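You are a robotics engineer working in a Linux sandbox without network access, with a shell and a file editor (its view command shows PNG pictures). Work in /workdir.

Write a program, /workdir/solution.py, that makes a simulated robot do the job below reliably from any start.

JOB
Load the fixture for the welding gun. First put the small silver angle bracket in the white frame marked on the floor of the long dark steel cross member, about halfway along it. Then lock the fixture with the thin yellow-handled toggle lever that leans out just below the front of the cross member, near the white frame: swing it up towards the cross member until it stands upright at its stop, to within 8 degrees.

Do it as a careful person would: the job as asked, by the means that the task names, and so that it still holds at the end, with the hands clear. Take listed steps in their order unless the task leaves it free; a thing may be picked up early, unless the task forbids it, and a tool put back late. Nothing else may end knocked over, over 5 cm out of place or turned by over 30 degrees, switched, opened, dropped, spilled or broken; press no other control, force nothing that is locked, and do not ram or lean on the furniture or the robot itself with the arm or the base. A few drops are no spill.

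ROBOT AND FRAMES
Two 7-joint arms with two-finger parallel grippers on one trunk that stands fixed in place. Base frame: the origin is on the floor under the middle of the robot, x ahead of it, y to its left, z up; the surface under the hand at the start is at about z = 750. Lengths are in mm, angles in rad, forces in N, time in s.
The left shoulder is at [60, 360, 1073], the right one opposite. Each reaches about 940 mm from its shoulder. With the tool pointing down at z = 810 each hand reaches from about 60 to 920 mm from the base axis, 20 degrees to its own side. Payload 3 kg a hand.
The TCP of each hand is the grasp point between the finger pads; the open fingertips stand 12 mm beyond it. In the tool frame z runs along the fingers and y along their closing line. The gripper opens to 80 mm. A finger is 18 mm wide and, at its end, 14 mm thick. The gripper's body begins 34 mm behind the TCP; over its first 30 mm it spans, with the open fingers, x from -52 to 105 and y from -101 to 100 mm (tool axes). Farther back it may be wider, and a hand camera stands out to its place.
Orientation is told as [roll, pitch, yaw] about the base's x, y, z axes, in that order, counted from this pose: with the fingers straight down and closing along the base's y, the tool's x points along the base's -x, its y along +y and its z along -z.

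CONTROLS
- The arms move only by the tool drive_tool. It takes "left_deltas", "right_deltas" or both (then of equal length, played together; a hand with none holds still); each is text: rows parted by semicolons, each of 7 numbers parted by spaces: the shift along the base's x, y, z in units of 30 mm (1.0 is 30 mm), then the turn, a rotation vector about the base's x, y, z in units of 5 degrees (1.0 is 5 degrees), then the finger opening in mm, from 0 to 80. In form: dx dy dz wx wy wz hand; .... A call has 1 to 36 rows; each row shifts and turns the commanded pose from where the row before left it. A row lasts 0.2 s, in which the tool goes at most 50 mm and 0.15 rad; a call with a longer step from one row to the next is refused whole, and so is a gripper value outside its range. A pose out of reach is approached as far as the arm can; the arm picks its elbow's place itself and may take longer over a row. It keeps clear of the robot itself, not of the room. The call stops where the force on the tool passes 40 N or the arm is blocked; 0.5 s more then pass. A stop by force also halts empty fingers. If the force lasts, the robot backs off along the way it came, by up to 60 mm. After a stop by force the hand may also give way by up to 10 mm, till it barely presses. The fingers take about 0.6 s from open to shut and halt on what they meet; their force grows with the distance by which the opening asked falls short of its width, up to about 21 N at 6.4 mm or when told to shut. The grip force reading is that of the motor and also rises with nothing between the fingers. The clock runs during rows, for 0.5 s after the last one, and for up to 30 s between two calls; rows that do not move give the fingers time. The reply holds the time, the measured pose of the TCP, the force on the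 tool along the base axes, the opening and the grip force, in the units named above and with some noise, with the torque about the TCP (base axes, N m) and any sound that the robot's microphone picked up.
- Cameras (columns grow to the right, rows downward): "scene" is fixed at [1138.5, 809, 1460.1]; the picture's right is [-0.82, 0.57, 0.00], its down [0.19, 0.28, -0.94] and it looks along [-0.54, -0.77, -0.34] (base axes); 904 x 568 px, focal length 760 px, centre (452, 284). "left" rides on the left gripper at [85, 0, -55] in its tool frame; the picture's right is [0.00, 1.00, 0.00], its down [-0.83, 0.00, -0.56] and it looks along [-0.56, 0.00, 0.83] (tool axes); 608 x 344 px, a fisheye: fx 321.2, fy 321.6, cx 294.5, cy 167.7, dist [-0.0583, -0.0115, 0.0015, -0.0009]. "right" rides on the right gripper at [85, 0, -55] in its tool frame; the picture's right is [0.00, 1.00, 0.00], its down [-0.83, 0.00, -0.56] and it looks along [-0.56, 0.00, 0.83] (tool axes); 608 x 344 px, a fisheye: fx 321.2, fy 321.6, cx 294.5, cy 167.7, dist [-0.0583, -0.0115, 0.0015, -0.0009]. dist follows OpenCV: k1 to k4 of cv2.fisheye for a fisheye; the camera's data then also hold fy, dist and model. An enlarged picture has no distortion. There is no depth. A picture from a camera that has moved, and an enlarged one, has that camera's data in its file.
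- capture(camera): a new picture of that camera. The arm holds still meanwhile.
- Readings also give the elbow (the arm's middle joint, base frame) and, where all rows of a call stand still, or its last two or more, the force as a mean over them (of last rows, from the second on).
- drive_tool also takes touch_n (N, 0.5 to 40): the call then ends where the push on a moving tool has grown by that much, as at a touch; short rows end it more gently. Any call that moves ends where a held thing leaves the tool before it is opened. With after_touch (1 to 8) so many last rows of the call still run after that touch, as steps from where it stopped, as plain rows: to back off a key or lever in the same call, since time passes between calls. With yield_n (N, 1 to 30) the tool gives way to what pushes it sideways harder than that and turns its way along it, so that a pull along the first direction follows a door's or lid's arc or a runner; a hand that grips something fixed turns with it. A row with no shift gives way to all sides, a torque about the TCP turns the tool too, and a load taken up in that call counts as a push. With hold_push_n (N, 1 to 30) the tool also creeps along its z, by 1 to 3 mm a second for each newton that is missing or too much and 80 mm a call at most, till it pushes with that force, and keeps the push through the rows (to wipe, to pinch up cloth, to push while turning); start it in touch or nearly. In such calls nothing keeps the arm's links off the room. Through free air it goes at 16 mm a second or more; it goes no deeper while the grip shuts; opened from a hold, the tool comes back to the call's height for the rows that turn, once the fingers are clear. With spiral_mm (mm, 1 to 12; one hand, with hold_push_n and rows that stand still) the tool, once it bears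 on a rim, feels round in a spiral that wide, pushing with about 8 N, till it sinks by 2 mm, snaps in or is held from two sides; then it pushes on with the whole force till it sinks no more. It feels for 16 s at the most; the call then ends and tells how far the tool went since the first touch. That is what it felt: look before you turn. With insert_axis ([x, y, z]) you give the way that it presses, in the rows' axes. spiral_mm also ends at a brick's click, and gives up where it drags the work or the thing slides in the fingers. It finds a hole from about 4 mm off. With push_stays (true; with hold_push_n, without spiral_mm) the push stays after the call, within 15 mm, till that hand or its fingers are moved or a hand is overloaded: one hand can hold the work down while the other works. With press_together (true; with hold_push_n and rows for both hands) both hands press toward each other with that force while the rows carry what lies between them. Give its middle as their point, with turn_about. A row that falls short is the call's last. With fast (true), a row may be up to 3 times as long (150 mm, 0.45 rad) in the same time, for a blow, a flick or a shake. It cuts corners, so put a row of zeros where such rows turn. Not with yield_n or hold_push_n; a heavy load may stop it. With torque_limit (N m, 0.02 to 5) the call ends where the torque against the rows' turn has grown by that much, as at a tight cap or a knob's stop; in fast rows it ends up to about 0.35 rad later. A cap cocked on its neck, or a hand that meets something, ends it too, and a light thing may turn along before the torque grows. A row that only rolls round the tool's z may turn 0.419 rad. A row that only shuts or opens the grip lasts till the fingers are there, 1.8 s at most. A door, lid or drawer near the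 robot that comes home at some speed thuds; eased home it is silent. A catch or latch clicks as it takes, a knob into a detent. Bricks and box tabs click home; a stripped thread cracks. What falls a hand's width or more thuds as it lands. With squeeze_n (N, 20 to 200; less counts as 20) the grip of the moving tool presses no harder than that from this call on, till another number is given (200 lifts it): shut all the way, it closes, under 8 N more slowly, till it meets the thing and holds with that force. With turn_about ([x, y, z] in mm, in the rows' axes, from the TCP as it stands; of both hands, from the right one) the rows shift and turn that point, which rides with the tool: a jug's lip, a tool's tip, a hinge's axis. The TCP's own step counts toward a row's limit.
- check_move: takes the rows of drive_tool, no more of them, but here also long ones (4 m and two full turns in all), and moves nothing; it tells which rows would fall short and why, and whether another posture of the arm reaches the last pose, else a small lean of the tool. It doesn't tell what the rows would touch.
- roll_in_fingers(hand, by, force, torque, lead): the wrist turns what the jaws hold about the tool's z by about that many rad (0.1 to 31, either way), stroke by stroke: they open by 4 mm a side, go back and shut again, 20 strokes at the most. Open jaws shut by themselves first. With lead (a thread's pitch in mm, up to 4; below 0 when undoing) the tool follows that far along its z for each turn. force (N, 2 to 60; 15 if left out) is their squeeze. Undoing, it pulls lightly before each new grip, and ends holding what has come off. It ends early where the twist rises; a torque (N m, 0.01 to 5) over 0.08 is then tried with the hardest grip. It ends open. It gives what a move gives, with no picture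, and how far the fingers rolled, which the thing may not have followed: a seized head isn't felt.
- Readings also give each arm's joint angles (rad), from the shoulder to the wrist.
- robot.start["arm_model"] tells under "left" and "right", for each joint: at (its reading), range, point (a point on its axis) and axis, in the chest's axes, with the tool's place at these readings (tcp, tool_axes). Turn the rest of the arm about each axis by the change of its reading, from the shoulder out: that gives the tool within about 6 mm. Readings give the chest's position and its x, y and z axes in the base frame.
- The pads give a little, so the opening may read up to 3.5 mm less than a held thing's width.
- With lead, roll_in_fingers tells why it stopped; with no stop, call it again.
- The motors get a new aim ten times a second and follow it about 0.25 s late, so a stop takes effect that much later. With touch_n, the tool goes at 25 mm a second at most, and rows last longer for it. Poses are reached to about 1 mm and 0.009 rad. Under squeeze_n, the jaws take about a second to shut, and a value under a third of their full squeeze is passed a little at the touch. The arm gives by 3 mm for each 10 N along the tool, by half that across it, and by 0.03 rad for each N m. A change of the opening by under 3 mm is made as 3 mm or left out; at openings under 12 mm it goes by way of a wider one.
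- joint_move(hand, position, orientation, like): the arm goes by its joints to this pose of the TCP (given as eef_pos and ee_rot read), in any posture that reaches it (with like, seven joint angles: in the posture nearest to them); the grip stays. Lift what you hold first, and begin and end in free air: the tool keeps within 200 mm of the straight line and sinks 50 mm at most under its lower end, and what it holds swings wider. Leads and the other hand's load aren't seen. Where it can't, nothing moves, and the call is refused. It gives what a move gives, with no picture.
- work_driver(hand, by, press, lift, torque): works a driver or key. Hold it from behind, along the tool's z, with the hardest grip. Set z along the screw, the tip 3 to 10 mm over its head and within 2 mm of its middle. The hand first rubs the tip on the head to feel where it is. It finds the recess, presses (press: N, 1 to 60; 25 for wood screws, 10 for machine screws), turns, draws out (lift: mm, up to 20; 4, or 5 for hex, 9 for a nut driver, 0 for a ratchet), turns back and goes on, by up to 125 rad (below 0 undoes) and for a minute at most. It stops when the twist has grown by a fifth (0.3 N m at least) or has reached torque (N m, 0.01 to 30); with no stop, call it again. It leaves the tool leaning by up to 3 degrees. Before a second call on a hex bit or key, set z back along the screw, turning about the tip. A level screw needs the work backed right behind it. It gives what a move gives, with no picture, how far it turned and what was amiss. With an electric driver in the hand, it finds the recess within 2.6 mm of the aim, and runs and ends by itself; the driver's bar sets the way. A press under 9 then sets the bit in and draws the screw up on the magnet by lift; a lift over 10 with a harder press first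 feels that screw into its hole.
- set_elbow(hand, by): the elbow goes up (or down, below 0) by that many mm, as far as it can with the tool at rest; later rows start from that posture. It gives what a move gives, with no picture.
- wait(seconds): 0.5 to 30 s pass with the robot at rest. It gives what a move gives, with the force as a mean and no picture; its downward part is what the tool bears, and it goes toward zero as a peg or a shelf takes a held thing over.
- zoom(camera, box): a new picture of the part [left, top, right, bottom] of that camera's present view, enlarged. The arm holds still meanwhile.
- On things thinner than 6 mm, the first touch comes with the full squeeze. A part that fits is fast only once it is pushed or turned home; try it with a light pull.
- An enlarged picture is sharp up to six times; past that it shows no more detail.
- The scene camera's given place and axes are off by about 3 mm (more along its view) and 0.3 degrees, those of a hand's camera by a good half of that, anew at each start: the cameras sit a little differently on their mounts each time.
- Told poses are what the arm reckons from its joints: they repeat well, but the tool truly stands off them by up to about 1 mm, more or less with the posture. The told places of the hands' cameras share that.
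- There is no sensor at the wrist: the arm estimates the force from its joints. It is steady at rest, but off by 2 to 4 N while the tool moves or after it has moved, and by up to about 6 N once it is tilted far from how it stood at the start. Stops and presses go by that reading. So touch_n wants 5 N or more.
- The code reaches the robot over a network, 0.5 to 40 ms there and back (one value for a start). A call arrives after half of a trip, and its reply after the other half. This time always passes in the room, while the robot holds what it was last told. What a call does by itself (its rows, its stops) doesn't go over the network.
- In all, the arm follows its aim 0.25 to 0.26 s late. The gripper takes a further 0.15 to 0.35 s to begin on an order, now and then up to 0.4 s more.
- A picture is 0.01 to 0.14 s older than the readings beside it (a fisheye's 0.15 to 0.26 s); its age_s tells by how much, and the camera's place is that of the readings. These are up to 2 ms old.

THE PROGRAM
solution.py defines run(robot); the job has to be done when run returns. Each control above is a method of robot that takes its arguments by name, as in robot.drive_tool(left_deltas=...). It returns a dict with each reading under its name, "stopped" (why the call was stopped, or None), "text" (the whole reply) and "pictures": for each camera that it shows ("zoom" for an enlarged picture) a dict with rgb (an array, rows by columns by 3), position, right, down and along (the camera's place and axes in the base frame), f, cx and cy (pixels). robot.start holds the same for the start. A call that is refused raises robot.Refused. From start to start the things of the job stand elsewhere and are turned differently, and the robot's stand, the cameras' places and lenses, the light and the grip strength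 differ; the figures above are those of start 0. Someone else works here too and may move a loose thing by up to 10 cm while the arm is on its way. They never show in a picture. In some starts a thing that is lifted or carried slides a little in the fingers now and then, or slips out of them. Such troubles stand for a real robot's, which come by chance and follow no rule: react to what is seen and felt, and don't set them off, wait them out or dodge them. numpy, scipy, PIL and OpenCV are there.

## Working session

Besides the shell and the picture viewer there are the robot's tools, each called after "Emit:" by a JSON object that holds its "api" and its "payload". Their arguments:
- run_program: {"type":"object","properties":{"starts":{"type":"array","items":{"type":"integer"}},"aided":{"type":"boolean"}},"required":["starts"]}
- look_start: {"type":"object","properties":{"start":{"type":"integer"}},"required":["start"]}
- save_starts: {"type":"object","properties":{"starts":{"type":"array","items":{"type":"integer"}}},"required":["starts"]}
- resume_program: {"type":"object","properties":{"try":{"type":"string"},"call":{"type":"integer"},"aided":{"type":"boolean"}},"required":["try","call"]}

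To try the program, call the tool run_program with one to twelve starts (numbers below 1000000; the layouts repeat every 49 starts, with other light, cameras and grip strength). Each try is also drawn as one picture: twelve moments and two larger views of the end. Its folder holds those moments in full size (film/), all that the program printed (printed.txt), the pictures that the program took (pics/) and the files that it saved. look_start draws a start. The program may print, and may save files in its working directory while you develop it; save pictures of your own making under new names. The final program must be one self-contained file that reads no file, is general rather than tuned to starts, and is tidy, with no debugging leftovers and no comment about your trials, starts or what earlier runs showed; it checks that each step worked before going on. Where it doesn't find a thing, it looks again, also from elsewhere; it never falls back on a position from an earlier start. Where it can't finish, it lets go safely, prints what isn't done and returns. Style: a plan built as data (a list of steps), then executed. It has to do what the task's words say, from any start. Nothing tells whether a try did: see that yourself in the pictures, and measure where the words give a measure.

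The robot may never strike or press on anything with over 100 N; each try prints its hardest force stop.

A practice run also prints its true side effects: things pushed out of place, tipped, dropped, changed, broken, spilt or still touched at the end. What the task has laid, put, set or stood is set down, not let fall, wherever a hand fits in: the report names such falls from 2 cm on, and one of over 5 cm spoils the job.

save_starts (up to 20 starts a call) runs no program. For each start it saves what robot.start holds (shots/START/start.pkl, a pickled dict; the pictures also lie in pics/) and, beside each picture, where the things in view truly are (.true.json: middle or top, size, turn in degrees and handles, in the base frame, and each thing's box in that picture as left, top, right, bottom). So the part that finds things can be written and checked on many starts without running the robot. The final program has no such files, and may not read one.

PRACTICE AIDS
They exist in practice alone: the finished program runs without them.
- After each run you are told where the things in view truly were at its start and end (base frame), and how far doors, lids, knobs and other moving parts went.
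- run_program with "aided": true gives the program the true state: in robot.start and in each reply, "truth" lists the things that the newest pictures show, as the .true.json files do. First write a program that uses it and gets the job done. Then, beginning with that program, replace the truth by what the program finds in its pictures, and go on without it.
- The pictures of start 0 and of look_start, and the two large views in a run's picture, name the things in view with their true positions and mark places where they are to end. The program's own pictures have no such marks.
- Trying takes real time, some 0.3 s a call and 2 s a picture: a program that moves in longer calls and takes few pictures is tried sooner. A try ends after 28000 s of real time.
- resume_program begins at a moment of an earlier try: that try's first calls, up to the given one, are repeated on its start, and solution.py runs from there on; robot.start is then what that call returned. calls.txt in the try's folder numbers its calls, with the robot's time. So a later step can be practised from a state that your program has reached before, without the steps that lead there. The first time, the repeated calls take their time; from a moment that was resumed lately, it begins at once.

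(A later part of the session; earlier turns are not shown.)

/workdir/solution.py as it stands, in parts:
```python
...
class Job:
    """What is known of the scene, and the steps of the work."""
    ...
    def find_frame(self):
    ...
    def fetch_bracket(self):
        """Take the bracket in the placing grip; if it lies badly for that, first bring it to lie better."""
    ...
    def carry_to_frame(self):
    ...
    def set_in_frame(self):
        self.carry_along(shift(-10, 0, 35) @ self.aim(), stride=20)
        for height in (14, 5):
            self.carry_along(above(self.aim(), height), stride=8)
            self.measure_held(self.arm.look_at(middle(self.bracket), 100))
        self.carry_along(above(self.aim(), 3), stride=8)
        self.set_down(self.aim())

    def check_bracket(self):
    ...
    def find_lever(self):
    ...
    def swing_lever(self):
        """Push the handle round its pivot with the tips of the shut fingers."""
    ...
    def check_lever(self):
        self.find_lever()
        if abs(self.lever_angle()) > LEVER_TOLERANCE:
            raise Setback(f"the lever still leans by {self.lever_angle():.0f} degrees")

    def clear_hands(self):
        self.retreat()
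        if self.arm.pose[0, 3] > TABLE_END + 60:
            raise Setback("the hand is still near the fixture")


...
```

View /workdir/v/a.png

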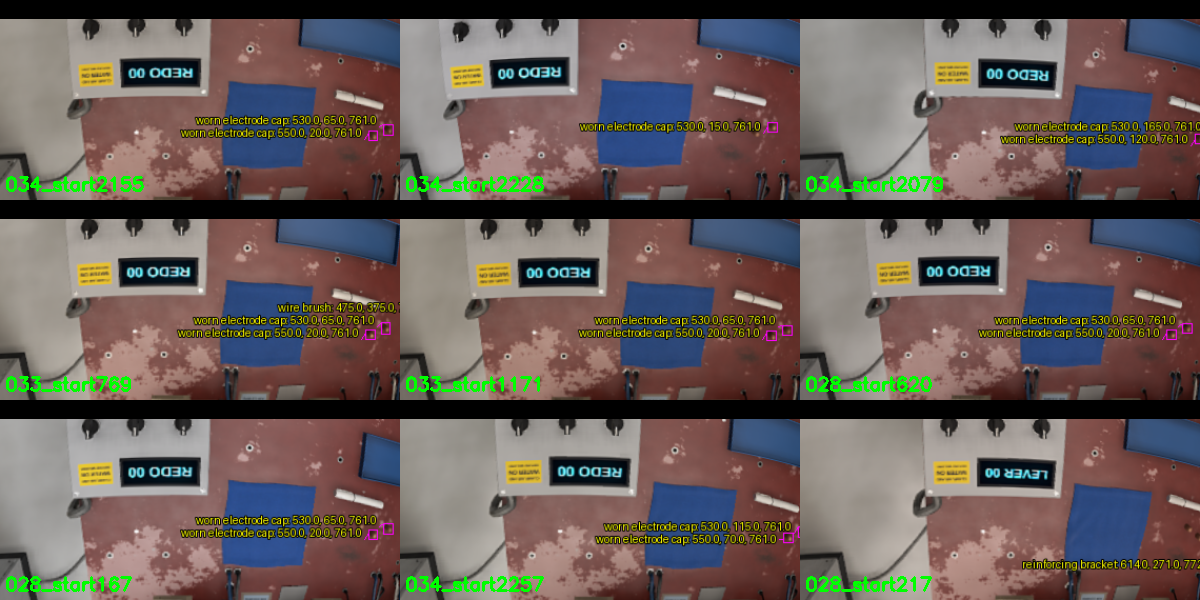

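```bash
cd /workdir && md5sum solution.py && cat mkdev.sh && ls && cat src/g_job.py && cat src/z_dev.py
```

```text
35fa7388e6c4064d2d091c1b7ce41196  solution.py
#!/bin/sh
cat src/[a-y]_*.py src/z_dev.py $1 > solution.py
dv.py
e1.py
e2.py
e3.py
e4.py
e5.py
e6.py
e7.py
kin.py
last.sh
lib.py
mk.sh
mkdev.sh
p1.py
p2.py
p3.py
p4.py
p5.py
pics
runs
sheet.py
shots
solution.py
src
start0
t1.py
t10.py
t11.py
t12.py
t13.py
t14.py
t15.py
t16.py
t17.py
t18.py
t19.py
t2.py
t20.py
t21.py
t22.py
t23.py
t24.py
t25.py
t26.py
t27.py
t3.py
t4.py
t5.py
t6.py
t7.py
t8.py
t9.py
tab.py
v
x1.py


# ---------------------------------------------------------------- the job

GOOD_FIT, FAIR_SCORE, SURE_SCORE = 0.5, 60, 95
PLACE_TOLERANCE, TURN_TOLERANCE, LEVER_TOLERANCE = 4.0, 6.0, 5.0
PLACING_TILTS = range(46, 29, -1)
TABLE_END = 645.0


def above(pose, height):
    return shift(z=height) @ pose


def middle(bracket):
    return carry(bracket, BRACKET_MIDDLE)


class Job:
    """What is known of the scene, and the steps of the work."""

    def __init__(self, robot):
        self.arms = {side: Arm(robot, side) for side in ("left", "right")}
        self.arm = None
        self.frame = self.bracket = self.lever = None
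        self.table = self.first_table = None
        self.grip = self.held = None
        self.failed_picks = []
        self.lookouts = deque([(390, 130), (470, -80), (470, 340), (560, 130)])

    # ---- places and clearances

    def survey_pose(self, x=390, y=130, z=1230):
        return tool_pose((x, y * self.arm.sign, z), 26)

    def staging_pose(self):
        return tool_pose((490, 140 * self.arm.sign, 950), 42)

    def gate_pose(self):
        """Between the table and the fixture, higher than either."""
        return tool_pose((560, 0.8 * self.frame[1, 3], 1180), 45)

    def over_member_pose(self):
        return self.frame @ tool_pose((-58, 0, 135), 54)

    def in_member(self, point):
        return carry(inverse(self.frame), point)[0] > -80

    def fixture_room(self, points):
        x, y, z = carry(inverse(self.frame), points).T
        return (z - fixture_height(x, y)).min()

    def awkwardness(self, tool, opening):
        """A cost for working with the hand at this pose; infinite where it cannot."""
        lean, spin = self.arm.lean_and_spin(tool)
        if np.linalg.norm(lean) > 58 or not -112 < spin < 232 or not self.arm.reaches(tool):
            return np.inf
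        hand = carry(tool, hand_shape(opening).points)
        if hand[:, 2].min() < TABLE_Z + 1 or self.fixture_room(hand) < 0.5:
            return np.inf
        cramped = max(0.0, 200 - np.linalg.norm(self.arm.wrist(tool)[:2])) / 20
        tight = max(0.0, 6 - (hand[:, 2] - self.table.height(hand)).min()) / 2
        return np.sum((lean / 30 + 0.6 * Y) ** 2) + abs(spin - 150) / 120 + cramped ** 2 + min(tight ** 2, 10 + tight)

    def placing_pose(self, held):
        """The tool's pose that sets the bracket, held like this, most nearly flat in the frame, and its cost."""
        for lean in np.arange(2, 34, 0.5):
            tool = self.frame @ on_its_toe(lean) @ inverse(held)
            if self.arm.reaches(tool):
                room = self.fixture_room(carry(tool, hand_shape(72).points))
                return tool, lean / 2 + 1.5 * max(0, 6 - room) if room > 0.5 else np.inf
        return None, np.inf

    # ---- moving about

    def retreat(self):
        """Lift the hand clear of whatever it is working on and bring it over the table."""
        arm, pose = self.arm, self.arm.pose
        if pose[0, 3] < TABLE_END or pose[2, 3] < 900:
            lifted = above(pose, max(0, 900 - pose[2, 3]))
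            return arm.steer(lifted, shift(min(0, 560 - pose[0, 3])) @ lifted, stride=20)
        if self.frame is None:
            return arm.steer(self.survey_pose())
        rise = max(0, 80 + (self.frame - pose)[2, 3])
        if self.in_member(pose[:3, 3]):
            arm.steer(shift(-0.3 * rise, 0, rise) @ pose, stride=15)
            arm.steer(self.over_member_pose())
        else:
            arm.steer(shift(-min(rise, 70), 0, rise) @ pose, stride=20)
        return arm.steer(self.gate_pose())

    def go_up(self, pose):
        """Go to a pose high over the table, by a straight way if the arm can, and ease its posture."""
        self.retreat()
        if self.arm.can_move(pose):
            self.arm.steer(pose)
        if self.arm.pose[0, 3] > TABLE_END + 60 or self.arm.pose[2, 3] < 850:
            raise Setback("the hand cannot get clear")
        self.arm.unwind(pose)

    def make_way(self, *poses):
        """Get ready to go through these poses at the fixture; wound-up joints are eased over the table."""
        gate = [self.gate_pose()] if self.arm.pose[0, 3] < TABLE_END else []
        if not self.arm.can_move(*gate, *poses):
            self.go_up(self.survey_pose())
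        if self.arm.pose[0, 3] < TABLE_END and gap(self.arm.pose, self.gate_pose())[0] > 10:
            self.arm.move(self.gate_pose(), within=25)

    # ---- the white frame

    def find_frame(self):
        for side, x, y in (("left", 720, 280), ("right", 720, 280), ("left", 740, 60), ("right", 740, 60),
                           ("left", 740, 480), ("right", 740, 480)):
            self.take_arm(side)
            self.arm.move(tool_pose((x, y * self.arm.sign, 1290), 70), within=25)
            aim = np.array([x + 240, y * self.arm.sign, 1050])
            poses = [at(aim + z * Z, np.eye(4)) for z in range(-60, 61, 15)]
            fit = search(FRAME, poses, [self.arm.look_at(aim, 500)], (120, 230), keep=5, free=LEVEL)
            if fit.share > GOOD_FIT:
                fit = refine(FRAME, fit.pose, [self.arm.look_at(fit.pose[:3, 3], 170)], free=LEVEL)
            self.arm.move(self.survey_pose(), within=25)
            if fit.share > GOOD_FIT:
                self.frame = fit.pose
                return self.take_arm("left" if self.frame[1, 3] > 0 else "right")
        raise Setback("the white frame was not found")

    def take_arm(self, side):
        """Park the other arm and bring this one over the table."""
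        if self.arm is not self.arms[side]:
            self.arm, other = self.arms[side], self.arms["right" if side == "left" else "left"]
            other.move(at((380, 450 * other.sign, 1330), other.pose), within=60)
            self.arm.unwind(self.survey_pose())

    # ---- finding the bracket

    def find_bracket(self):
        """Look from one place after another; if a sighting led nowhere, the next one is from elsewhere."""
        if self.pinching():
            raise Setback("the bracket could not be set down")
        self.arm.grip(72)
        looks = [partial(self.look_on_table, *place) for place in self.lookouts]
        if self.bracket is not None:
            looks.insert(0 if self.in_member(middle(self.bracket)) else 2, self.look_in_member)
        for look in looks:
            fit = look()
            if fit.share > GOOD_FIT and fit.score > FAIR_SCORE:
                if self.bracket is not None and gap(fit.pose, self.bracket)[0] < 6:
                    self.lookouts.rotate(-1)
                self.bracket = fit.pose
                return
        raise Setback("the bracket was not found")

    def look_at_spot(self, spot):
        return grey_only(self.arm.look_at(spot + 15 * Z, 130), spot)

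    def sight_bracket(self, spots):
        """The spot that looks most like the bracket, with the view of it."""
        views, sightings = {}, []
        for find in (find_resting, find_leaning):
            for i, spot in enumerate(spots):
                views[i] = views.get(i) or self.look_at_spot(spot)
                sightings.append((find([views[i]], spot).score, i))
                if sightings[-1][0] > SURE_SCORE:
                    return spot, views[i]
        return spots[max(sightings)[1]], views[max(sightings)[1]]

    def look_on_table(self, x, y):
        """Survey the table from high up, then fix the bracket's pose with a second view from beside it."""
        self.go_up(self.survey_pose(x, y))
        self.table = TableMap(self.arm.look())
        self.first_table = self.first_table or self.table
        spot, view = self.sight_bracket(list(self.table.grey_spots(self.first_table)))
        aside = spot[1] + (110 if spot[1] > self.arm.pose[1, 3] else -110)
        self.arm.steer(tool_pose((np.clip(spot[0], 400, 540), np.clip(aside, -330, 330), 1060), 26))
        views = [view, self.look_at_spot(spot)]
        fit = find_resting(views, spot)
        if fit.score < SURE_SCORE:
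            fit = best_of([fit, find_leaning(views, spot)])
        self.table.measure_heights(fit.pose)
        return fit

    def look_in_member(self):
        self.make_way(self.over_member_pose())
        views = []
        for side in (-40, 40):
            self.arm.move(shift(y=side) @ self.over_member_pose(), within=15)
            views.append(self.arm.look_at(self.frame[:3, 3], 300))
        return find_resting(views, self.frame[:3, 3], (54, 120))

    def track(self):
        """Look at the bracket from where the hand is; it has to be about where it was."""
        view = self.arm.look_at(middle(self.bracket), 110)
        fit = search(BRACKET, [self.bracket], [view], (10, 10), 2.0)
        fit = best_of([fit, *(refine(BRACKET, above(self.bracket, z), [view]) for z in (0, -4, 4))])
        distance, angle = gap(fit.pose, self.bracket)
        if fit.share < GOOD_FIT or distance > 14 or angle > 10:
            raise Mishap("the bracket is not where it was")
        self.bracket = fit.pose

    # ---- picking it up

    def fetch_bracket(self):
        """Take the bracket in the placing grip; if it lies badly for that, first bring it to lie better."""
        for _ in range(6):
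            self.find_bracket()
            if self.pick_for_placing():
                return
            if not (self.stand_afresh() or self.drag_clear()):
                raise Setback("the hand cannot get at the bracket")
        raise Setback("the bracket would not come to lie within reach of the placing grip")

    def pick_cost(self, grip):
        tool = self.bracket @ grip.tool
        retries = sum(distance < 15 and angle < 25 for distance, angle in (gap(tool, p) for p in self.failed_picks))
        return self.awkwardness(tool, grip.width + SPARE_OPENING) + 4 * retries + grip.cost

    def ways_in(self, tool):
        """Ways from where the hand is down to just above the tool pose."""
        if self.in_member(tool[:3, 3]):
            return [[shift(-15, 0, 50) @ tool]]
        descent = [above(tool, 120), above(tool, 55)]
        return [descent, [self.staging_pose(), *descent], [shift(-90, 0, 160) @ tool, descent[-1]]]

    def ways_out(self, tool, onward):
        """Ways from just above the tool pose that end with the poses onward."""
        if self.in_member(tool[:3, 3]):
            return [[self.over_member_pose(), self.gate_pose(), *onward]]
        firsts = above(tool, 70), above(tool, 120), self.staging_pose(), shift(-90, 0, 100) @ tool
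        return [[first, *onward] for first in firsts]

    def passable(self, opening, *poses):
        """Whether the arm can go through the poses with the hand clear of the fixture all the way."""
        hand = hand_shape(opening).points
        path = (self.arm.between(start, end, share)
                for start, end in zip([self.arm.pose, *poses], poses) for share in np.linspace(0.1, 1, 10))
        return all(self.fixture_room(carry(pose, hand)) > 0 for pose in path) and self.arm.can_move(*poses)

    def route(self, grip, *onwards):
        """The first ways to the grip and on along one of the onwards that the arm can take, or None."""
        tool, opening = self.bracket @ grip.tool, grip.width + SPARE_OPENING
        for way_in in self.ways_in(tool):
            if self.passable(opening, *way_in, tool):
                for way_out in (way for onward in onwards for way in self.ways_out(tool, onward)):
                    if self.passable(opening, *way_in, tool, way_in[-1], *way_out):
                        return way_in, way_out
        return None

    def climbs(self):
        """Ways up to the height of the gate, first those over bare table."""
        if self.in_member(middle(self.bracket)):
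            return [[]]
        spots = [*self.table.free_spots(self.staging_pose()[:2, 3]), self.staging_pose()[:3, 3]]
        return [[tool_pose((x, y, z), 42) for z in (920, 1180)] for x, y, _ in spots]

    def pick_for_placing(self):
        """Take the bracket in the placing grip and lift it; tells whether there was a way."""
        if self.bracket[2, 2] < 0.9:
            return False
        grips = [placing_grip(tilt) for tilt in PLACING_TILTS]
        placing = np.array([self.placing_pose(inverse(grip.tool))[1] for grip in grips])
        costs = placing + [self.pick_cost(grip) for grip in grips]
        usable = [i for i in np.argsort(costs) if costs[i] < placing.min() + 12]
        for i in usable[:9:2]:
            route = self.route(grips[i], *self.climbs())
            if route:
                self.pick(grips[i], route[0])
                self.carry_along(*route[1])
                return True
        return False

    def releases(self, grip):
        """Tool poses over bare table at which to let the bracket go, with their costs, best first."""
        options = []
        for spot in self.table.free_spots(self.staging_pose()[:2, 3]):
            for attitude, cost in releases_for(grip):
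                for yaw in range(-150, 181, 30):
                    tool = lying(turn(Z, yaw) @ attitude, spot) @ grip.tool
                    total = cost + min(abs(yaw) / 15, 5) + self.awkwardness(tool, grip.width + SPARE_OPENING)
                    if np.isfinite(total):
                        options.append((total, tool))
        return sorted(options, key=lambda option: option[0])

    def stand_afresh(self):
        """Take the bracket in any grip and set it down on the bare table; tells whether there was a way."""
        picks = [(self.pick_cost(grip), grip) for grip in all_grips() if releases_for(grip)]
        picks.sort(key=lambda pick: pick[0] + min(cost for _, cost in releases_for(pick[1])))
        plans = [(cost + more, grip, release)
                 for cost, grip in picks[:40] if np.isfinite(cost) for more, release in self.releases(grip)[:2]]
        for _, grip, release in sorted(plans, key=lambda plan: plan[0])[:40]:
            route = self.route(grip, [above(release, 70), above(release, 15), release])
            if route:
                self.pick(grip, route[0])
                self.carry_along(*route[1][:-1])
                self.set_down(release)
                return True
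        return False

    def drag_clear(self):
        """Pinch the bracket's top, however it is turned, and drag it away from the fixture's foot."""
        arm, drag, points = self.arm, shift(-75), carry(self.bracket, BRACKET.points)
        x, y, _ = points[points[:, 2] > points[:, 2].mean()].mean(0)
        if not 560 < x < TABLE_END + 50:
            return False
        tools = [tool_pose((x - short, y, TABLE_Z + z), tilt, spin)
                 for short in (0, 8, 16) for z in (22, 30) for spin in (0, 180) for tilt in range(10, 56, 5)]
        costs = [self.awkwardness(tool, 80) + self.awkwardness(drag @ tool, 80) + x - tool[0, 3] for tool in tools]
        for tool in (tools[i] for i in np.argsort(costs) if np.isfinite(costs[i])):
            way_in = [shift(-90, 0, 160) @ tool, above(tool, 50)]
            if self.passable(80, *way_in, tool, drag @ tool):
                arm.grip(80)
                arm.move(*way_in)
                arm.feel(tool, 9)
                arm.grip(0)
                arm.feel(drag @ arm.pose, 15)
                arm.grip(80)
                arm.move(above(arm.pose, 50), stride=15)
                return True
        return False

    def pick(self, grip, way_in):
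        arm = self.arm
        self.failed_picks.append(self.bracket @ grip.tool)
        arm.grip(grip.width + SPARE_OPENING)
        arm.move(*way_in)
        self.track()
        tool = self.bracket @ grip.tool
        arm.move(above(tool, 35), stride=15)
        if arm.feel(tool, 9):
            raise Setback("the fingers met something on their way down to the bracket")
        arm.move(tool)
        self.track()
        arm.move(self.bracket @ grip.tool)
        arm.grip(0)
        self.grip, self.held = grip, inverse(arm.pose) @ self.bracket
        if not self.holding():
            self.let_go()
            raise Setback("the fingers did not close on the bracket")
        self.failed_picks.pop()
        self.carry_along(way_in[-1], stride=15)

    def pinching(self):
        """Whether anything is between the shut fingers."""
        return self.grip is not None and self.arm.opening > 0.5

    def holding(self):
        return self.pinching() and -6 < self.arm.opening - self.grip.width < 9

    def carry_along(self, *poses, stride=35):
        try:
            self.arm.move(*poses, stride=stride)
        except Setback:
            self.arm.grip(0)
            if self.holding():
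                raise
        self.bracket = self.arm.pose @ self.held
        if not self.holding():
            raise Mishap("the bracket slipped in or out of the fingers")

    def let_go(self):
        self.arm.grip(min(max(self.grip.width, self.arm.opening) + SPARE_OPENING, 80))
        self.grip = None

    def set_down(self, tool):
        """Lower the bracket until it touches, then open the fingers."""
        self.arm.feel(above(tool, -3), 6, stride=2)
        self.let_go()

    def put_aside(self):
        """Get the hand free and clear; a bracket that is still in it is set down on the table."""
        if self.pinching():
            self.retreat()
            for _, release in self.releases(self.grip._replace(tool=inverse(self.held)))[:20]:
                if self.arm.can_move(above(release, 100), release):
                    self.arm.move(above(release, 100), above(release, 50), stride=35, within=15)
                    self.set_down(release)
                    break
        if not self.pinching():
            self.grip = None
        self.go_up(self.survey_pose())

    # ---- setting it in the frame

    def measure_held(self, view):
        """See how the bracket sits in the fingers now; it may have turned or slid there."""
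        tool = self.arm.pose
        pads = tool @ shift(z=5)
        guesses = [pads @ turn(Y, angle) @ inverse(pads) @ tool @ self.held for angle in range(-30, 31, 2)]
        fit = search(BRACKET, guesses, [view], (7.5, 1.5), 1.5, keep=10)
        if fit.share < GOOD_FIT - 0.1:
            raise Setback("the bracket cannot be made out in the fingers")
        self.bracket, self.held = fit.pose, inverse(tool) @ fit.pose

    def aim(self):
        tool, cost = self.placing_pose(self.held)
        if np.isinf(cost):
            raise Setback("the bracket sits badly in the fingers")
        return tool

    def carry_to_frame(self):
        self.make_way(self.over_member_pose(), above(self.aim(), 35), self.aim())
        self.carry_along(self.over_member_pose())
        self.measure_held(self.arm.look_at(middle(self.bracket), 100))
        fit = refine(FRAME, self.frame, [self.arm.look_at(self.frame[:3, 3], 170)], free=LEVEL)
        if fit.share < GOOD_FIT:
            raise Setback("the white frame cannot be made out from close by")
        self.frame = fit.pose

    def set_in_frame(self):
        self.carry_along(shift(-10, 0, 35) @ self.aim(), stride=20)
        for height in (14, 5):
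            self.carry_along(above(self.aim(), height), stride=8)
            self.measure_held(self.arm.look_at(middle(self.bracket), 100))
        self.carry_along(above(self.aim(), 3), stride=8)
        self.set_down(self.aim())

    def check_bracket(self):
        self.arm.move(shift(-15, 0, 50) @ self.arm.pose, stride=15)
        guesses = [self.frame @ turn(Z, yaw) for yaw in (-10, 0, 10)]
        fit = search(BRACKET, guesses, [self.arm.look_at(self.frame[:3, 3], 150)], (12, 12), 2.0, free=SLIDING)
        offset = inverse(self.frame) @ fit.pose
        distance, angle = np.abs(offset[:2, 3]).max(), abs(heading(offset))
        if fit.share < GOOD_FIT or distance > PLACE_TOLERANCE or angle > TURN_TOLERANCE:
            raise Setback("the bracket does not sit in the frame")
        self.bracket = fit.pose

    # ---- the lever

    def lever_angle(self):
        handle = (inverse(self.frame) @ self.lever)[:3, 2]
        return np.degrees(np.arctan2(-handle[0], handle[2]))

    def pivot(self):
        """The lever's pivot, in the fixture's attitude; until it is seen, where such a fixture has it."""
        return at(carry(self.frame, LEVER_FROM_FRAME) if self.lever is None else self.lever[:3, 3], self.frame)

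    def lever_hand(self, point, tilt):
        """The hand at a point from the pivot, turned out of the arm's own plane so that the wrist stays bent."""
        aside = self.arm.sign * (self.arm.shoulder - self.pivot()[:3, 3])[1]
        yaw = self.arm.sign * np.interp(aside, (40, 140), (10, 0))
        return self.pivot() @ at(point, turn(Z, yaw) @ tool_pose((0, 0, 0), tilt))

    def behind_handle(self, angle, distance):
        """The fingertips at this distance behind the handle's axis, when the lever leans by the angle."""
        return self.lever_hand(carry(turn(Y, -angle), (-distance, 0, 58)), 65) @ shift(-7, 0, -10)

    def find_lever(self):
        pivot = self.pivot()
        for back, height, extent in ((125, 165, 40), (160, 200, 120)):
            stands = [self.lever_hand((-back, side * self.arm.sign, height), 55) for side in (80, -80)]
            self.make_way(*stands)
            views = []
            for stand in stands:
                self.arm.move(stand, within=25)
                views.append(yellow_only(self.arm.look_at(carry(pivot, (-20, 0, 30)), 110 + 2 * extent)))
            poses = [above(pivot, z) @ turn(Y, -angle) for z in range(-24, 25, 8) for angle in range(0, 80, 10)]
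            fit = search(HANDLE, poses, views, (extent, extent), 4.0, free=(1, 1, 1, 0, 1, 0))
            if fit.share > GOOD_FIT:
                self.lever = fit.pose
                return
        raise Setback("the lever was not found")

    def swing_lever(self):
        """Push the handle round its pivot with the tips of the shut fingers."""
        start = self.behind_handle(self.lever_angle(), 14)
        way_in = [shift(-45, 0, 50) @ start, start @ shift(z=-30)]
        arc = [self.behind_handle(angle, 7) for angle in np.linspace(max(self.lever_angle() - 10, 0), 0, 4)]
        self.make_way(*way_in, start, *arc)
        self.arm.grip(0)
        self.arm.move(*way_in, stride=30)
        if self.arm.feel(start, 10):
            raise Setback("the fingers met something on their way to the lever")
        for pose in arc:
            if self.arm.feel(pose, 15):
                break
        self.arm.move(shift(-70, 0, 50) @ self.arm.pose, stride=20, within=25)
        self.arm.grip(72)

    def check_lever(self):
        self.find_lever()
        if abs(self.lever_angle()) > LEVER_TOLERANCE:
            raise Setback(f"the lever still leans by {self.lever_angle():.0f} degrees")

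    def clear_hands(self):
        self.retreat()
        if self.arm.pose[0, 3] > TABLE_END + 60:
            raise Setback("the hand is still near the fixture")


# Each step: what it is for, how it is done, the step to go back to if it fails, and how often.
Step = namedtuple("Step", "aim action back_to retries")
PLAN = [
    Step("find the white frame", Job.find_frame, Job.find_frame, 1),
    Step("pick up the bracket", Job.fetch_bracket, Job.fetch_bracket, 6),
    Step("carry the bracket to the cross member", Job.carry_to_frame, Job.fetch_bracket, 3),
    Step("set the bracket in the white frame", Job.set_in_frame, Job.fetch_bracket, 3),
    Step("see that the bracket sits in the frame", Job.check_bracket, Job.fetch_bracket, 3),
    Step("find the lever", Job.find_lever, Job.find_lever, 1),
    Step("swing the lever upright", Job.swing_lever, Job.find_lever, 2),
    Step("see that the lever stands upright", Job.check_lever, Job.find_lever, 2),
    Step("take the hands clear", Job.clear_hands, Job.clear_hands, 1),
]
MISHAPS_BORNE = 30


def attempt(job, action, refused):
    """Do the action; returns what went wrong, or None."""
    try:
        action(job)
    except (Setback, refused) as trouble:
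        return trouble
    return None


def run(robot):
    job, actions = Job(robot), [step.action for step in PLAN]
    retries, mishaps, index = [step.retries for step in PLAN], 0, 0
    while index < len(PLAN):
        step = PLAN[index]
        trouble = attempt(job, step.action, robot.Refused)
        if trouble is None:
            index += 1
            continue
        print(f"Could not {step.aim}: {trouble}")
        attempt(job, Job.put_aside, robot.Refused)
        if isinstance(trouble, Mishap) and mishaps < MISHAPS_BORNE:
            mishaps += 1
        elif retries[index] > 0:
            retries[index] -= 1
        else:
            print("Not done: " + "; ".join(step.aim for step in PLAN[index:]))
            return
        index = actions.index(step.back_to)
    print("The bracket is in the white frame and the lever is locked.")


# ======== practice-only logging ========
import pickle, time, functools, traceback
_LOG = open('log.txt', 'w'); _S = {'truth': {}, 't': 0, 'job': None, 'views': []}
def _log(*a): _LOG.write('%6.1f ' % _S['t'] + ' '.join(str(x) for x in a) + '\n'); _LOG.flush()
def _d(p): return '%s t%.1f y%.1f' % (carry(p, [0, 0, 22]).round(1).tolist(), np.degrees(np.arccos(np.clip(p[2, 2], -1, 1))), (heading(p) + 90) % 360 - 180)
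def _tb():
    t = _S['truth'].get('reinforcing bracket'); return t and '%s t%s y%s' % (t['centre'], t['tilt'], t['yaw'])
def _tool(p):
    l, s = Arm.lean_and_spin(type('A', (), {'sign': -1}), p); return '%s lean%s spin%.0f' % (p[:3, 3].round(0).tolist(), l[:2].round(0).tolist(), s)
class _Spy:
    def __init__(s, r): s._r = r; s.start = r.start; s.Refused = r.Refused
    def __getattr__(s, n):
        def f(**k):
            o = getattr(s._r, n)(**k); _S['t'] = o.get('t', _S['t'])
            if n in ('zoom', 'capture'):
                for t in o.get('truth', []): _S['truth'][t['name']] = t
            if n == 'check_move':
                _S['checks'] = _S.get('checks', 0) + 1
                if 'fall short' in o['text']: _log('  check:', o['text'][:150])
            if o.get('stopped'): _log('  stop:', o['stopped'][:90])
            return o
        return f
def _wrap(cls, name, after):
    f = getattr(cls, name)
    @functools.wraps(f)
    def g(self, *a, **k):
        r = f(self, *a, **k); after(self, r, *a); return r
    setattr(cls, name, g)
def _keep(self, view, *a):
    _S['views'].append(dict(t=_S['t'], rgb=view.rgb, cam=(view.eye, view.axes, view.focal, view.centre, view.fisheye), tool=self.pose, opening=self.opening, truth=dict(_S['truth']), aim=a))
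_wrap(Arm, 'look_at', _keep); _wrap(Arm, 'look', _keep)
_shares = []
_refine0, _search0 = refine, search
def refine(*a, **k):
    f = _refine0(*a, **k); _shares.append(f); return f
def search(shape, *a, **k):
    f = _search0(shape, *a, **k); _log('  search', {id(FRAME): 'frame', id(HANDLE): 'handle', id(BRACKET): 'bracket'}[id(shape)], len(a[0]), len(a[1]), _d(f.pose), '%.2f %.0f' % (f.share, f.score)); return f
_wrap(Job, 'find_bracket', lambda j, r: _log('found', _d(j.bracket), '| true', _tb()))
_wrap(Job, 'track', lambda j, r, *a: _log('track', _d(j.bracket), '%.2f' % max(_shares[-5:], key=lambda f: f.score).share, '| true', _tb()))
_wrap(Job, 'measure_held', lambda j, r, *a: _log('held', _d(j.bracket), '%.2f' % _shares[-1].share, '| true', _tb(), 'cost %.1f' % j.placing_pose(j.held)[1], 'th0 %.1f' % np.degrees(np.arctan2(j.held[2, 0], -j.held[2, 2])), 'o', j.arm.opening))
_wrap(Job, 'route', lambda j, r, g, *a: r and _log('route', _tool(j.bracket @ g.tool), 'w', g.width, '->', _tool(r[1][-1]), len(r[0]), len(r[1]), 'cost %.1f' % j.pick_cost(g)))
_wrap(Job, 'set_down', lambda j, r, t: _log('let go', _tool(j.arm.pose), 'aim', t[:3, 3].round(1).tolist()))
_wrap(Job, 'find_lever', lambda j, r: _log('lever', j.lever[:3, 3].round(1), '%.1f' % j.lever_angle(), '| true', (lambda t: t and (t['pivot'], t['now']))(_S['truth'].get('yellow toggle lever'))))
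_attempt0 = attempt
def attempt(job, action, refused):
    t0 = time.time(); n = len(_shares); r = _attempt0(job, action, refused)
    extra = ''
    if action.__name__ in ('find_frame', 'carry_to_frame') and job.frame is not None: extra = '%s y%.1f %.2f' % (job.frame[:3, 3].round(1), heading(job.frame), _shares[-1].share)
    if r and len(_shares) > n: extra += ' last fit %s %.2f | true %s' % (_d(_shares[-1].pose), _shares[-1].share, _tb())
    _log('==', action.__name__, r or 'ok', extra, job.arm and np.round(job.arm.reading[job.arm.side + '_joint angles'], 1).tolist(), '(%.0fs real)' % (time.time() - t0)); return r
_run0 = run
def run(robot):
    try: _run0(_Spy(robot))
    except Exception: _log(traceback.format_exc()); raise
    finally: pickle.dump(_S['views'], open('views.pkl', 'wb'))
_move0 = Arm.move
def _move(self, *poses, **k):
    try: return _move0(self, *poses, **k)
    except Setback as e:
        _log('  move failed', _tool(self.pose), 'aim', _tool(poses[-1]), self.reading[self.side + '_joint angles']); raise
Arm.move = _move
_tla = tell_legs_apart
def tell_legs_apart(fit, views, floor):
    f = _tla(fit, views, floor); _log('  legs', _d(f.pose), '%.2f %.0f' % (f.share, f.score)); return f
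_wrap(Job, 'drag_clear', lambda j, r: _log('slid', r, _tool(j.arm.pose)))
```

```bash
cd /workdir && ls runs | tail -5 && ls runs/*034* | head -30 && cat src/e_arm.py && ls start0/pics
```

```text
034_start2307
034_start2369
034_start2437
034_start2475
034_start2506
runs/034_start1967:
calls.txt
film
film.png
pics
printed.txt
solution.py

runs/034_start2034:
calls.txt
film
film.png
pics
printed.txt
solution.py

runs/034_start2079:
calls.txt
film
film.png
pics
printed.txt
solution.py

runs/034_start2155:
calls.txt
film
film.png
pics
printed.txt


# ---------------------------------------------------------------- the arms

class Setback(Exception):
    """A step did not work out."""


class Mishap(Setback):
    """The bracket slipped or was moved; the way of doing the step was not at fault."""


def tool_pose(point, tilt=0.0, spin=180.0):
    """Fingers leaning forward by the tilt; at a spin of 180 the camera is on their far side."""
    return at(point, turn(Y, -tilt) @ turn(Z, spin) @ DOWN)


class Arm:
    """One arm with its gripper and its camera."""

    WRIST_BACK, WRIST_ASIDE, STRETCH = 207.0, 88.0, 717.0
    EASY_POSTURE = [0.4, -0.7, 0.3, 2.4, -0.4, 1.2, -2.3]

    def __init__(self, robot, side):
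        self.robot, self.side, self.sign = robot, side, 1 if side == "left" else -1
        self.reading, self.asked = robot.start, 80.0
        self.shoulder = np.add(robot.start["chest position"], robot.start["arm_model"][side]["point"][0])
        self.first_view, self.first_pose = View(robot.start["pictures"][side]), self.pose

    @property
    def pose(self):
        pose = shift(*self.reading[self.side + "_eef_pos"])
        pose[:3, :3] = Rotation.from_euler("xyz", self.reading[self.side + "_ee_rot"]).as_matrix()
        return pose @ DOWN

    @property
    def opening(self):
        return self.reading[self.side + "_opening"]

    def wrist(self, tool):
        """From the shoulder to the point on the tool's axis that the wrist joint circles."""
        return tool[:3, 3] - self.WRIST_BACK * tool[:3, 2] - self.shoulder

    def reaches(self, tool):
        x, y, z = self.wrist(tool) @ tool[:3, :3]
        return np.hypot(z, np.hypot(x, y) - self.WRIST_ASIDE) <= self.STRETCH

    def lean_and_spin(self, tool):
        """The tool's lean from straight down (a rotation vector) and its spin, inward, from -120 to 240."""
        lean = unit(np.cross(-Z, tool[:3, 2])) * np.degrees(np.arccos(np.clip(-tool[2, 2], -1, 1)))
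        spin = -self.sign * heading(turn(-lean, 1) @ tool @ DOWN)
        return lean, (spin + 120) % 360 - 120

    def between(self, start, end, share):
        """The pose at a share of the way from start to end, going round the way that the wrist can."""
        lean, spin = (a + share * (b - a) for a, b in zip(self.lean_and_spin(start), self.lean_and_spin(end)))
        return at((start + share * (end - start))[:3, 3], turn(lean, 1) @ turn(Z, -self.sign * spin) @ DOWN)

    def swing(self, start, end):
        """Poses that lead from start to end with no long spin between them."""
        spin = abs(self.lean_and_spin(end)[1] - self.lean_and_spin(start)[1])
        parts = int(np.ceil(spin / 60)) if gap(start, end)[1] > 15 else 1
        return [self.between(start, end, part / parts) for part in range(1, parts)] + [end]

    def rows(self, poses, stride, angle):
        rows, last = [], self.pose
        for goal in poses:
            for pose in self.swing(last, goal):
                step = (pose - last)[:3, 3]
                spin = Rotation.from_matrix(pose[:3, :3] @ last[:3, :3].T).as_rotvec(degrees=True)
                n = int(np.ceil(max(np.linalg.norm(step) / stride, np.linalg.norm(spin) / angle, 1)))
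                rows += [" ".join(f"{v:.4f}" for v in (*step / n / 30, *spin / n / 5, self.asked))] * n
                last = pose
        return rows

    def still(self, count):
        return [f"0 0 0 0 0 0 {self.asked}"] * count

    def drive(self, rows, **options):
        """Play the rows; returns why the arm stopped, if it did."""
        for first in range(0, len(rows), 36):
            deltas = {self.side + "_deltas": ";".join(rows[first:first + 36])}
            self.reading = self.robot.drive_tool(**deltas, **options)
            if self.reading["stopped"]:
                break
        return self.reading["stopped"]

    def can_move(self, *poses):
        deltas = {self.side + "_deltas": ";".join(self.rows(poses, 1000, 90))}
        try:
            return "fall short" not in self.robot.check_move(**deltas)["text"]
        except self.robot.Refused:
            return False

    def steer(self, *poses, stride=45.0):
        """Go through the poses in free air as far as the arm can, and come to rest."""
        return self.drive(self.rows(poses, stride, 8) + self.still(3))

    def move(self, *poses, stride=45.0, within=6.0):
        """Go through the poses in free air; the hand has to arrive at the last."""
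        stopped = self.steer(*poses, stride=stride)
        distance, angle = gap(self.pose, poses[-1])
        if stopped or distance > within or angle > within:
            raise Setback(stopped or f"the {self.side} hand fell short of its aim")

    def unwind(self, pose):
        """Go to a pose in free air by the joints, into a posture far from their limits."""
        angles = Rotation.from_matrix((pose @ DOWN)[:3, :3]).as_euler("xyz")
        self.reading = self.robot.joint_move(hand=self.side, position=pose[:3, 3].tolist(),
                                             orientation=angles.tolist(), like=self.EASY_POSTURE)
        self.move(pose)

    def feel(self, pose, force, stride=4.0):
        """Go slowly towards the pose; tells whether the hand touched something on the way."""
        return bool(self.drive(self.rows([pose], stride, 2), touch_n=force))

    def grip(self, opening):
        self.asked = float(opening)
        self.drive(self.still(7))

    def view(self, picture):
        return View(picture, (self.pose, hand_shape(round(max(self.opening, 0)), whole=False)))

    def look(self):
        return self.view(self.robot.capture(camera=self.side)["pictures"][self.side])

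    def look_at(self, point, width):
        """An enlarged picture of a field of about this width round the point."""
        point, size = carry(self.first_pose @ inverse(self.pose), point), self.first_view.size
        half = np.clip(width / 2 * self.first_view.pixels_per_mm(point), 51, size.min() / 2)
        middle = np.clip(self.first_view.project(point), half, size - half)
        field = [int(v) for v in (*(middle - half), *(middle + half))]
        return self.view(self.robot.zoom(camera=self.side, box=field)["pictures"]["zoom"])
000_left.json
000_left.png
000_right.json
000_right.png
000_scene.json
000_scene.png
```

View /workdir/start0/pics/000_scene.png

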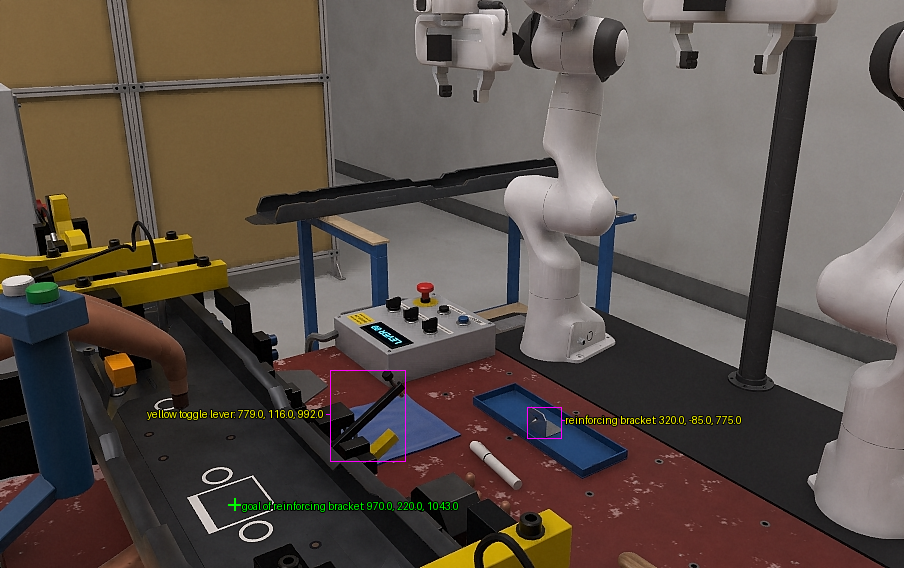

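```bash
cd /workdir && cat > p6.py <<'EOF'


# ======== probe: what the display reads ========
from PIL import Image
def _shot(robot, name, box=(335, 285, 475, 373)):
    Image.fromarray(robot.zoom(camera='scene', box=list(box))['pictures']['zoom']['rgb']).save('disp_%s.png' % name)
def run(robot):
    job = Job(robot)
    _shot(robot, '0start')
    job.find_frame()
    _shot(robot, '1frame')
    job.fetch_bracket(); job.carry_to_frame(); job.set_in_frame(); job.check_bracket()
    _shot(robot, '2placed')
    job.find_lever()
    _shot(robot, '3seen'); _shot(robot, '3seat', (160, 450, 320, 550))
    job.swing_lever()
    _shot(robot, '4swung')
    job.check_lever(); job.clear_hands()
    _shot(robot, '5end'); _shot(robot, '5seat', (160, 450, 320, 550))
    robot.wait(seconds=10)
    _shot(robot, '6later')
EOF
cat > p7.py <<'EOF'


# ======== probe: what the display reads ========
from PIL import Image
def _shot(robot, name, box=(335, 285, 475, 373)):
    Image.fromarray(robot.zoom(camera='scene', box=list(box))['pictures']['zoom']['rgb']).save('disp_%s.png' % name)
def run(robot):
    job = Job(robot)
    _shot(robot, '0start'); _shot(robot, '0label', (340, 300, 420, 352))
    job.find_frame()
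    job.find_lever()
    job.swing_lever()
    _shot(robot, '4swung')
    job.check_lever(); job.clear_hands()
    _shot(robot, '5end')
EOF
cp solution.py final_35fa.py; ./mkdev.sh p6.py
```

```text
(no output)
```

Emit:
{"api": "run_program", "payload": {"starts": [0]}}

```text
start 0: the program crashed; ended at 45 s after 24 calls; force stops 0; side effects: none; picture: runs/035_start0/film.png
truly, at the start (base frame, mm): reinforcing bracket middle [320.0, -85.0, 775.0], turned -90.0 degrees; white frame in the cross member top [970.0, 220.0, 1043.0], turned -90.0 degrees; yellow toggle lever middle [779.0, 116.0, 992.0], turned to 60.0 degrees (shut 0.0, open 60.0)
truly, at the end (base frame, mm): reinforcing bracket middle [298.0, -17.0, 775.0], turned -89.0 degrees; white frame in the cross member top [970.0, 220.0, 1043.0], turned -90.0 degrees; yellow toggle lever middle [779.0, 116.0, 992.0], turned to 60.0 degrees (shut 0.0, open 60.0); blue bracket tray middle [320.0, -85.0, 759.0], turned -90.0 degrees; marker pen middle [468.0, -40.0, 759.0], turned -95.0 degrees; worn electrode cap middle [530.0, -25.0, 761.0], turned -90.0 degrees; worn electrode cap middle [550.0, 20.0, 761.0], turned -90.0 degrees; worn electrode cap middle [530.0, 65.0, 761.0], turned -90.0 degrees; shop rag middle [553.0, -247.0, 753.0], its own corners [[456.0, -153.0, 753.0], [457.0, -338.0, 753.0], [643.0, -338.0, 755.0], [643.0, -153.0, 753.0]], 100% lying open; clamp switch middle [341.0, -430.0, 839.0], turned to 0.0 degrees (shut 0.0, open 60.0); blue reset button middle [255.0, -430.0, 834.0], slid to -0.0 (shut 0.0, open 4.0); weld switch middle [341.0, -505.0, 839.0], turned to 0.0 degrees (shut 0.0, open 60.0); zero count button middle [255.0, -505.0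, 834.0], slid to -0.0 (shut 0.0, open 4.0)
truly, parts that move: yellow toggle lever turns from 0 (shut) to 60 (open) degrees: 60 at the start, 60 to 60 on the way, 60 at the end; green weld button slides from 0 (shut) to 4 (open) mm: -0 at the start, -0 to -0 on the way, -0 at the end; white jaw button slides from 0 (shut) to 4 (open) mm: -0 at the start, -0 to -0 on the way, -0 at the end; inner left clamp arm turns from -3 (shut) to 100 (open) degrees: -0.4 at the start, -0.4 to -0.4 on the way, -0.4 at the end; clamp switch turns from 0 (shut) to 60 (open) degrees: 0 at the start, 0 to 0 on the way, 0 at the end; blue reset button slides from 0 (shut) to 4 (open) mm: -0 at the start, -0 to -0 on the way, -0 at the end; weld switch turns from 0 (shut) to 60 (open) degrees: 0 at the start, 0 to 0 on the way, 0 at the end; zero count button slides from 0 (shut) to 4 (open) mm: -0 at the start, -0 to -0 on the way, -0 at the end
Traceback (most recent call last):
  File "solution.py", line 1232, in run
    job.fetch_bracket(); job.carry_to_frame(); job.set_in_frame(); job.check_bracket()
    ~~~~~~~~~~~~~~~~~^^
  File "solution.py", line 826, in fetch_bracket
    if self.pick_for_placing():
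       ~~~~~~~~~~~~~~~~~~~~~^^
  File "solution.py", line 886, in pick_for_placing
    self.pick(grips[i], route[0])
    ~~~~~~~~~^^^^^^^^^^^^^^^^^^^^
  File "solution.py", line 945, in pick
    self.track()
    ~~~~~~~~~~^^
  File "solution.py", line 1182, in g
    r = f(self, *a, **k); after(self, r, *a); return r
  File "solution.py", line 817, in track
    raise Mishap("the bracket is not where it was")
<run_path>.Mishap: the bracket is not where it was
```

```bash
cd /workdir && cat > p6.py <<'EOF'


# ======== probe: what the display reads ========
from PIL import Image
_R = {}
def _shot(robot, name, box=(335, 285, 475, 373)):
    Image.fromarray(robot.zoom(camera='scene', box=list(box))['pictures']['zoom']['rgb']).save('disp_%s.png' % name)
_attempt1, _run1 = attempt, run
def attempt(job, action, refused):
    r = _attempt1(job, action, refused)
    _R['n'] += 1
    _shot(_R['robot'], '%02d_%s' % (_R['n'], action.__name__))
    if action.__name__ in ('check_bracket', 'find_lever', 'clear_hands'):
        _shot(_R['robot'], '%02d_seat' % _R['n'], (160, 450, 320, 550))
    return r
def run(robot):
    _R.update(robot=robot, n=0)
    _shot(robot, '00_label', (340, 300, 420, 352)); _shot(robot, '00_seat', (160, 450, 320, 550))
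    _run1(robot)
    robot.wait(seconds=10)
    _shot(robot, '99_later')
EOF
./mkdev.sh p6.py
```

```text
(no output)
```

Emit:
{"api": "run_program", "payload": {"starts": [0], "aided": true}}

```text
start 0: the program ran to its end; ended at 131 s after 83 calls; force stops 0; side effects: none; picture: runs/036_start0/film.png
truly, at the start (base frame, mm): reinforcing bracket middle [320.0, -85.0, 775.0], turned -90.0 degrees; white frame in the cross member top [970.0, 220.0, 1043.0], turned -90.0 degrees; yellow toggle lever middle [779.0, 116.0, 992.0], turned to 60.0 degrees (shut 0.0, open 60.0)
truly, at the end (base frame, mm): reinforcing bracket middle [971.0, 220.0, 1065.0], turned -90.0 degrees; white frame in the cross member top [970.0, 220.0, 1043.0], turned -90.0 degrees; yellow toggle lever middle [826.0, 116.0, 993.0], turned to -0.1 degrees (shut 0.0, open 60.0); steel cross member middle [970.0, 200.0, 1070.0], turned -90.0 degrees; worn electrode cap middle [530.0, 65.0, 761.0], turned -90.0 degrees; worn electrode cap middle [550.0, 20.0, 761.0], turned -90.0 degrees
truly, parts that move: yellow toggle lever turns from 0 (shut) to 60 (open) degrees: 60 at the start, -0.1 to 60 on the way, -0.1 at the end; green weld button slides from 0 (shut) to 4 (open) mm: -0 at the start, -0 to -0 on the way, -0 at the end; white jaw button slides from 0 (shut) to 4 (open) mm: -0 at the start, -0 to -0 on the way, -0 at the end; inner left clamp arm turns from -3 (shut) to 100 (open) degrees: -0.4 at the start, -0.4 to -0.4 on the way, -0.4 at the end; clamp switch turns from 0 (shut) to 60 (open) degrees: 0 at the start, 0 to 0 on the way, 0 at the end; blue reset button slides from 0 (shut) to 4 (open) mm: -0 at the start, -0 to -0 on the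 way, -0 at the end; weld switch turns from 0 (shut) to 60 (open) degrees: 0 at the start, 0 to 0 on the way, 0 at the end; zero count button slides from 0 (shut) to 4 (open) mm: -0 at the start, -0 to -0 on the way, -0 at the end
The bracket is in the white frame and the lever is locked.
```

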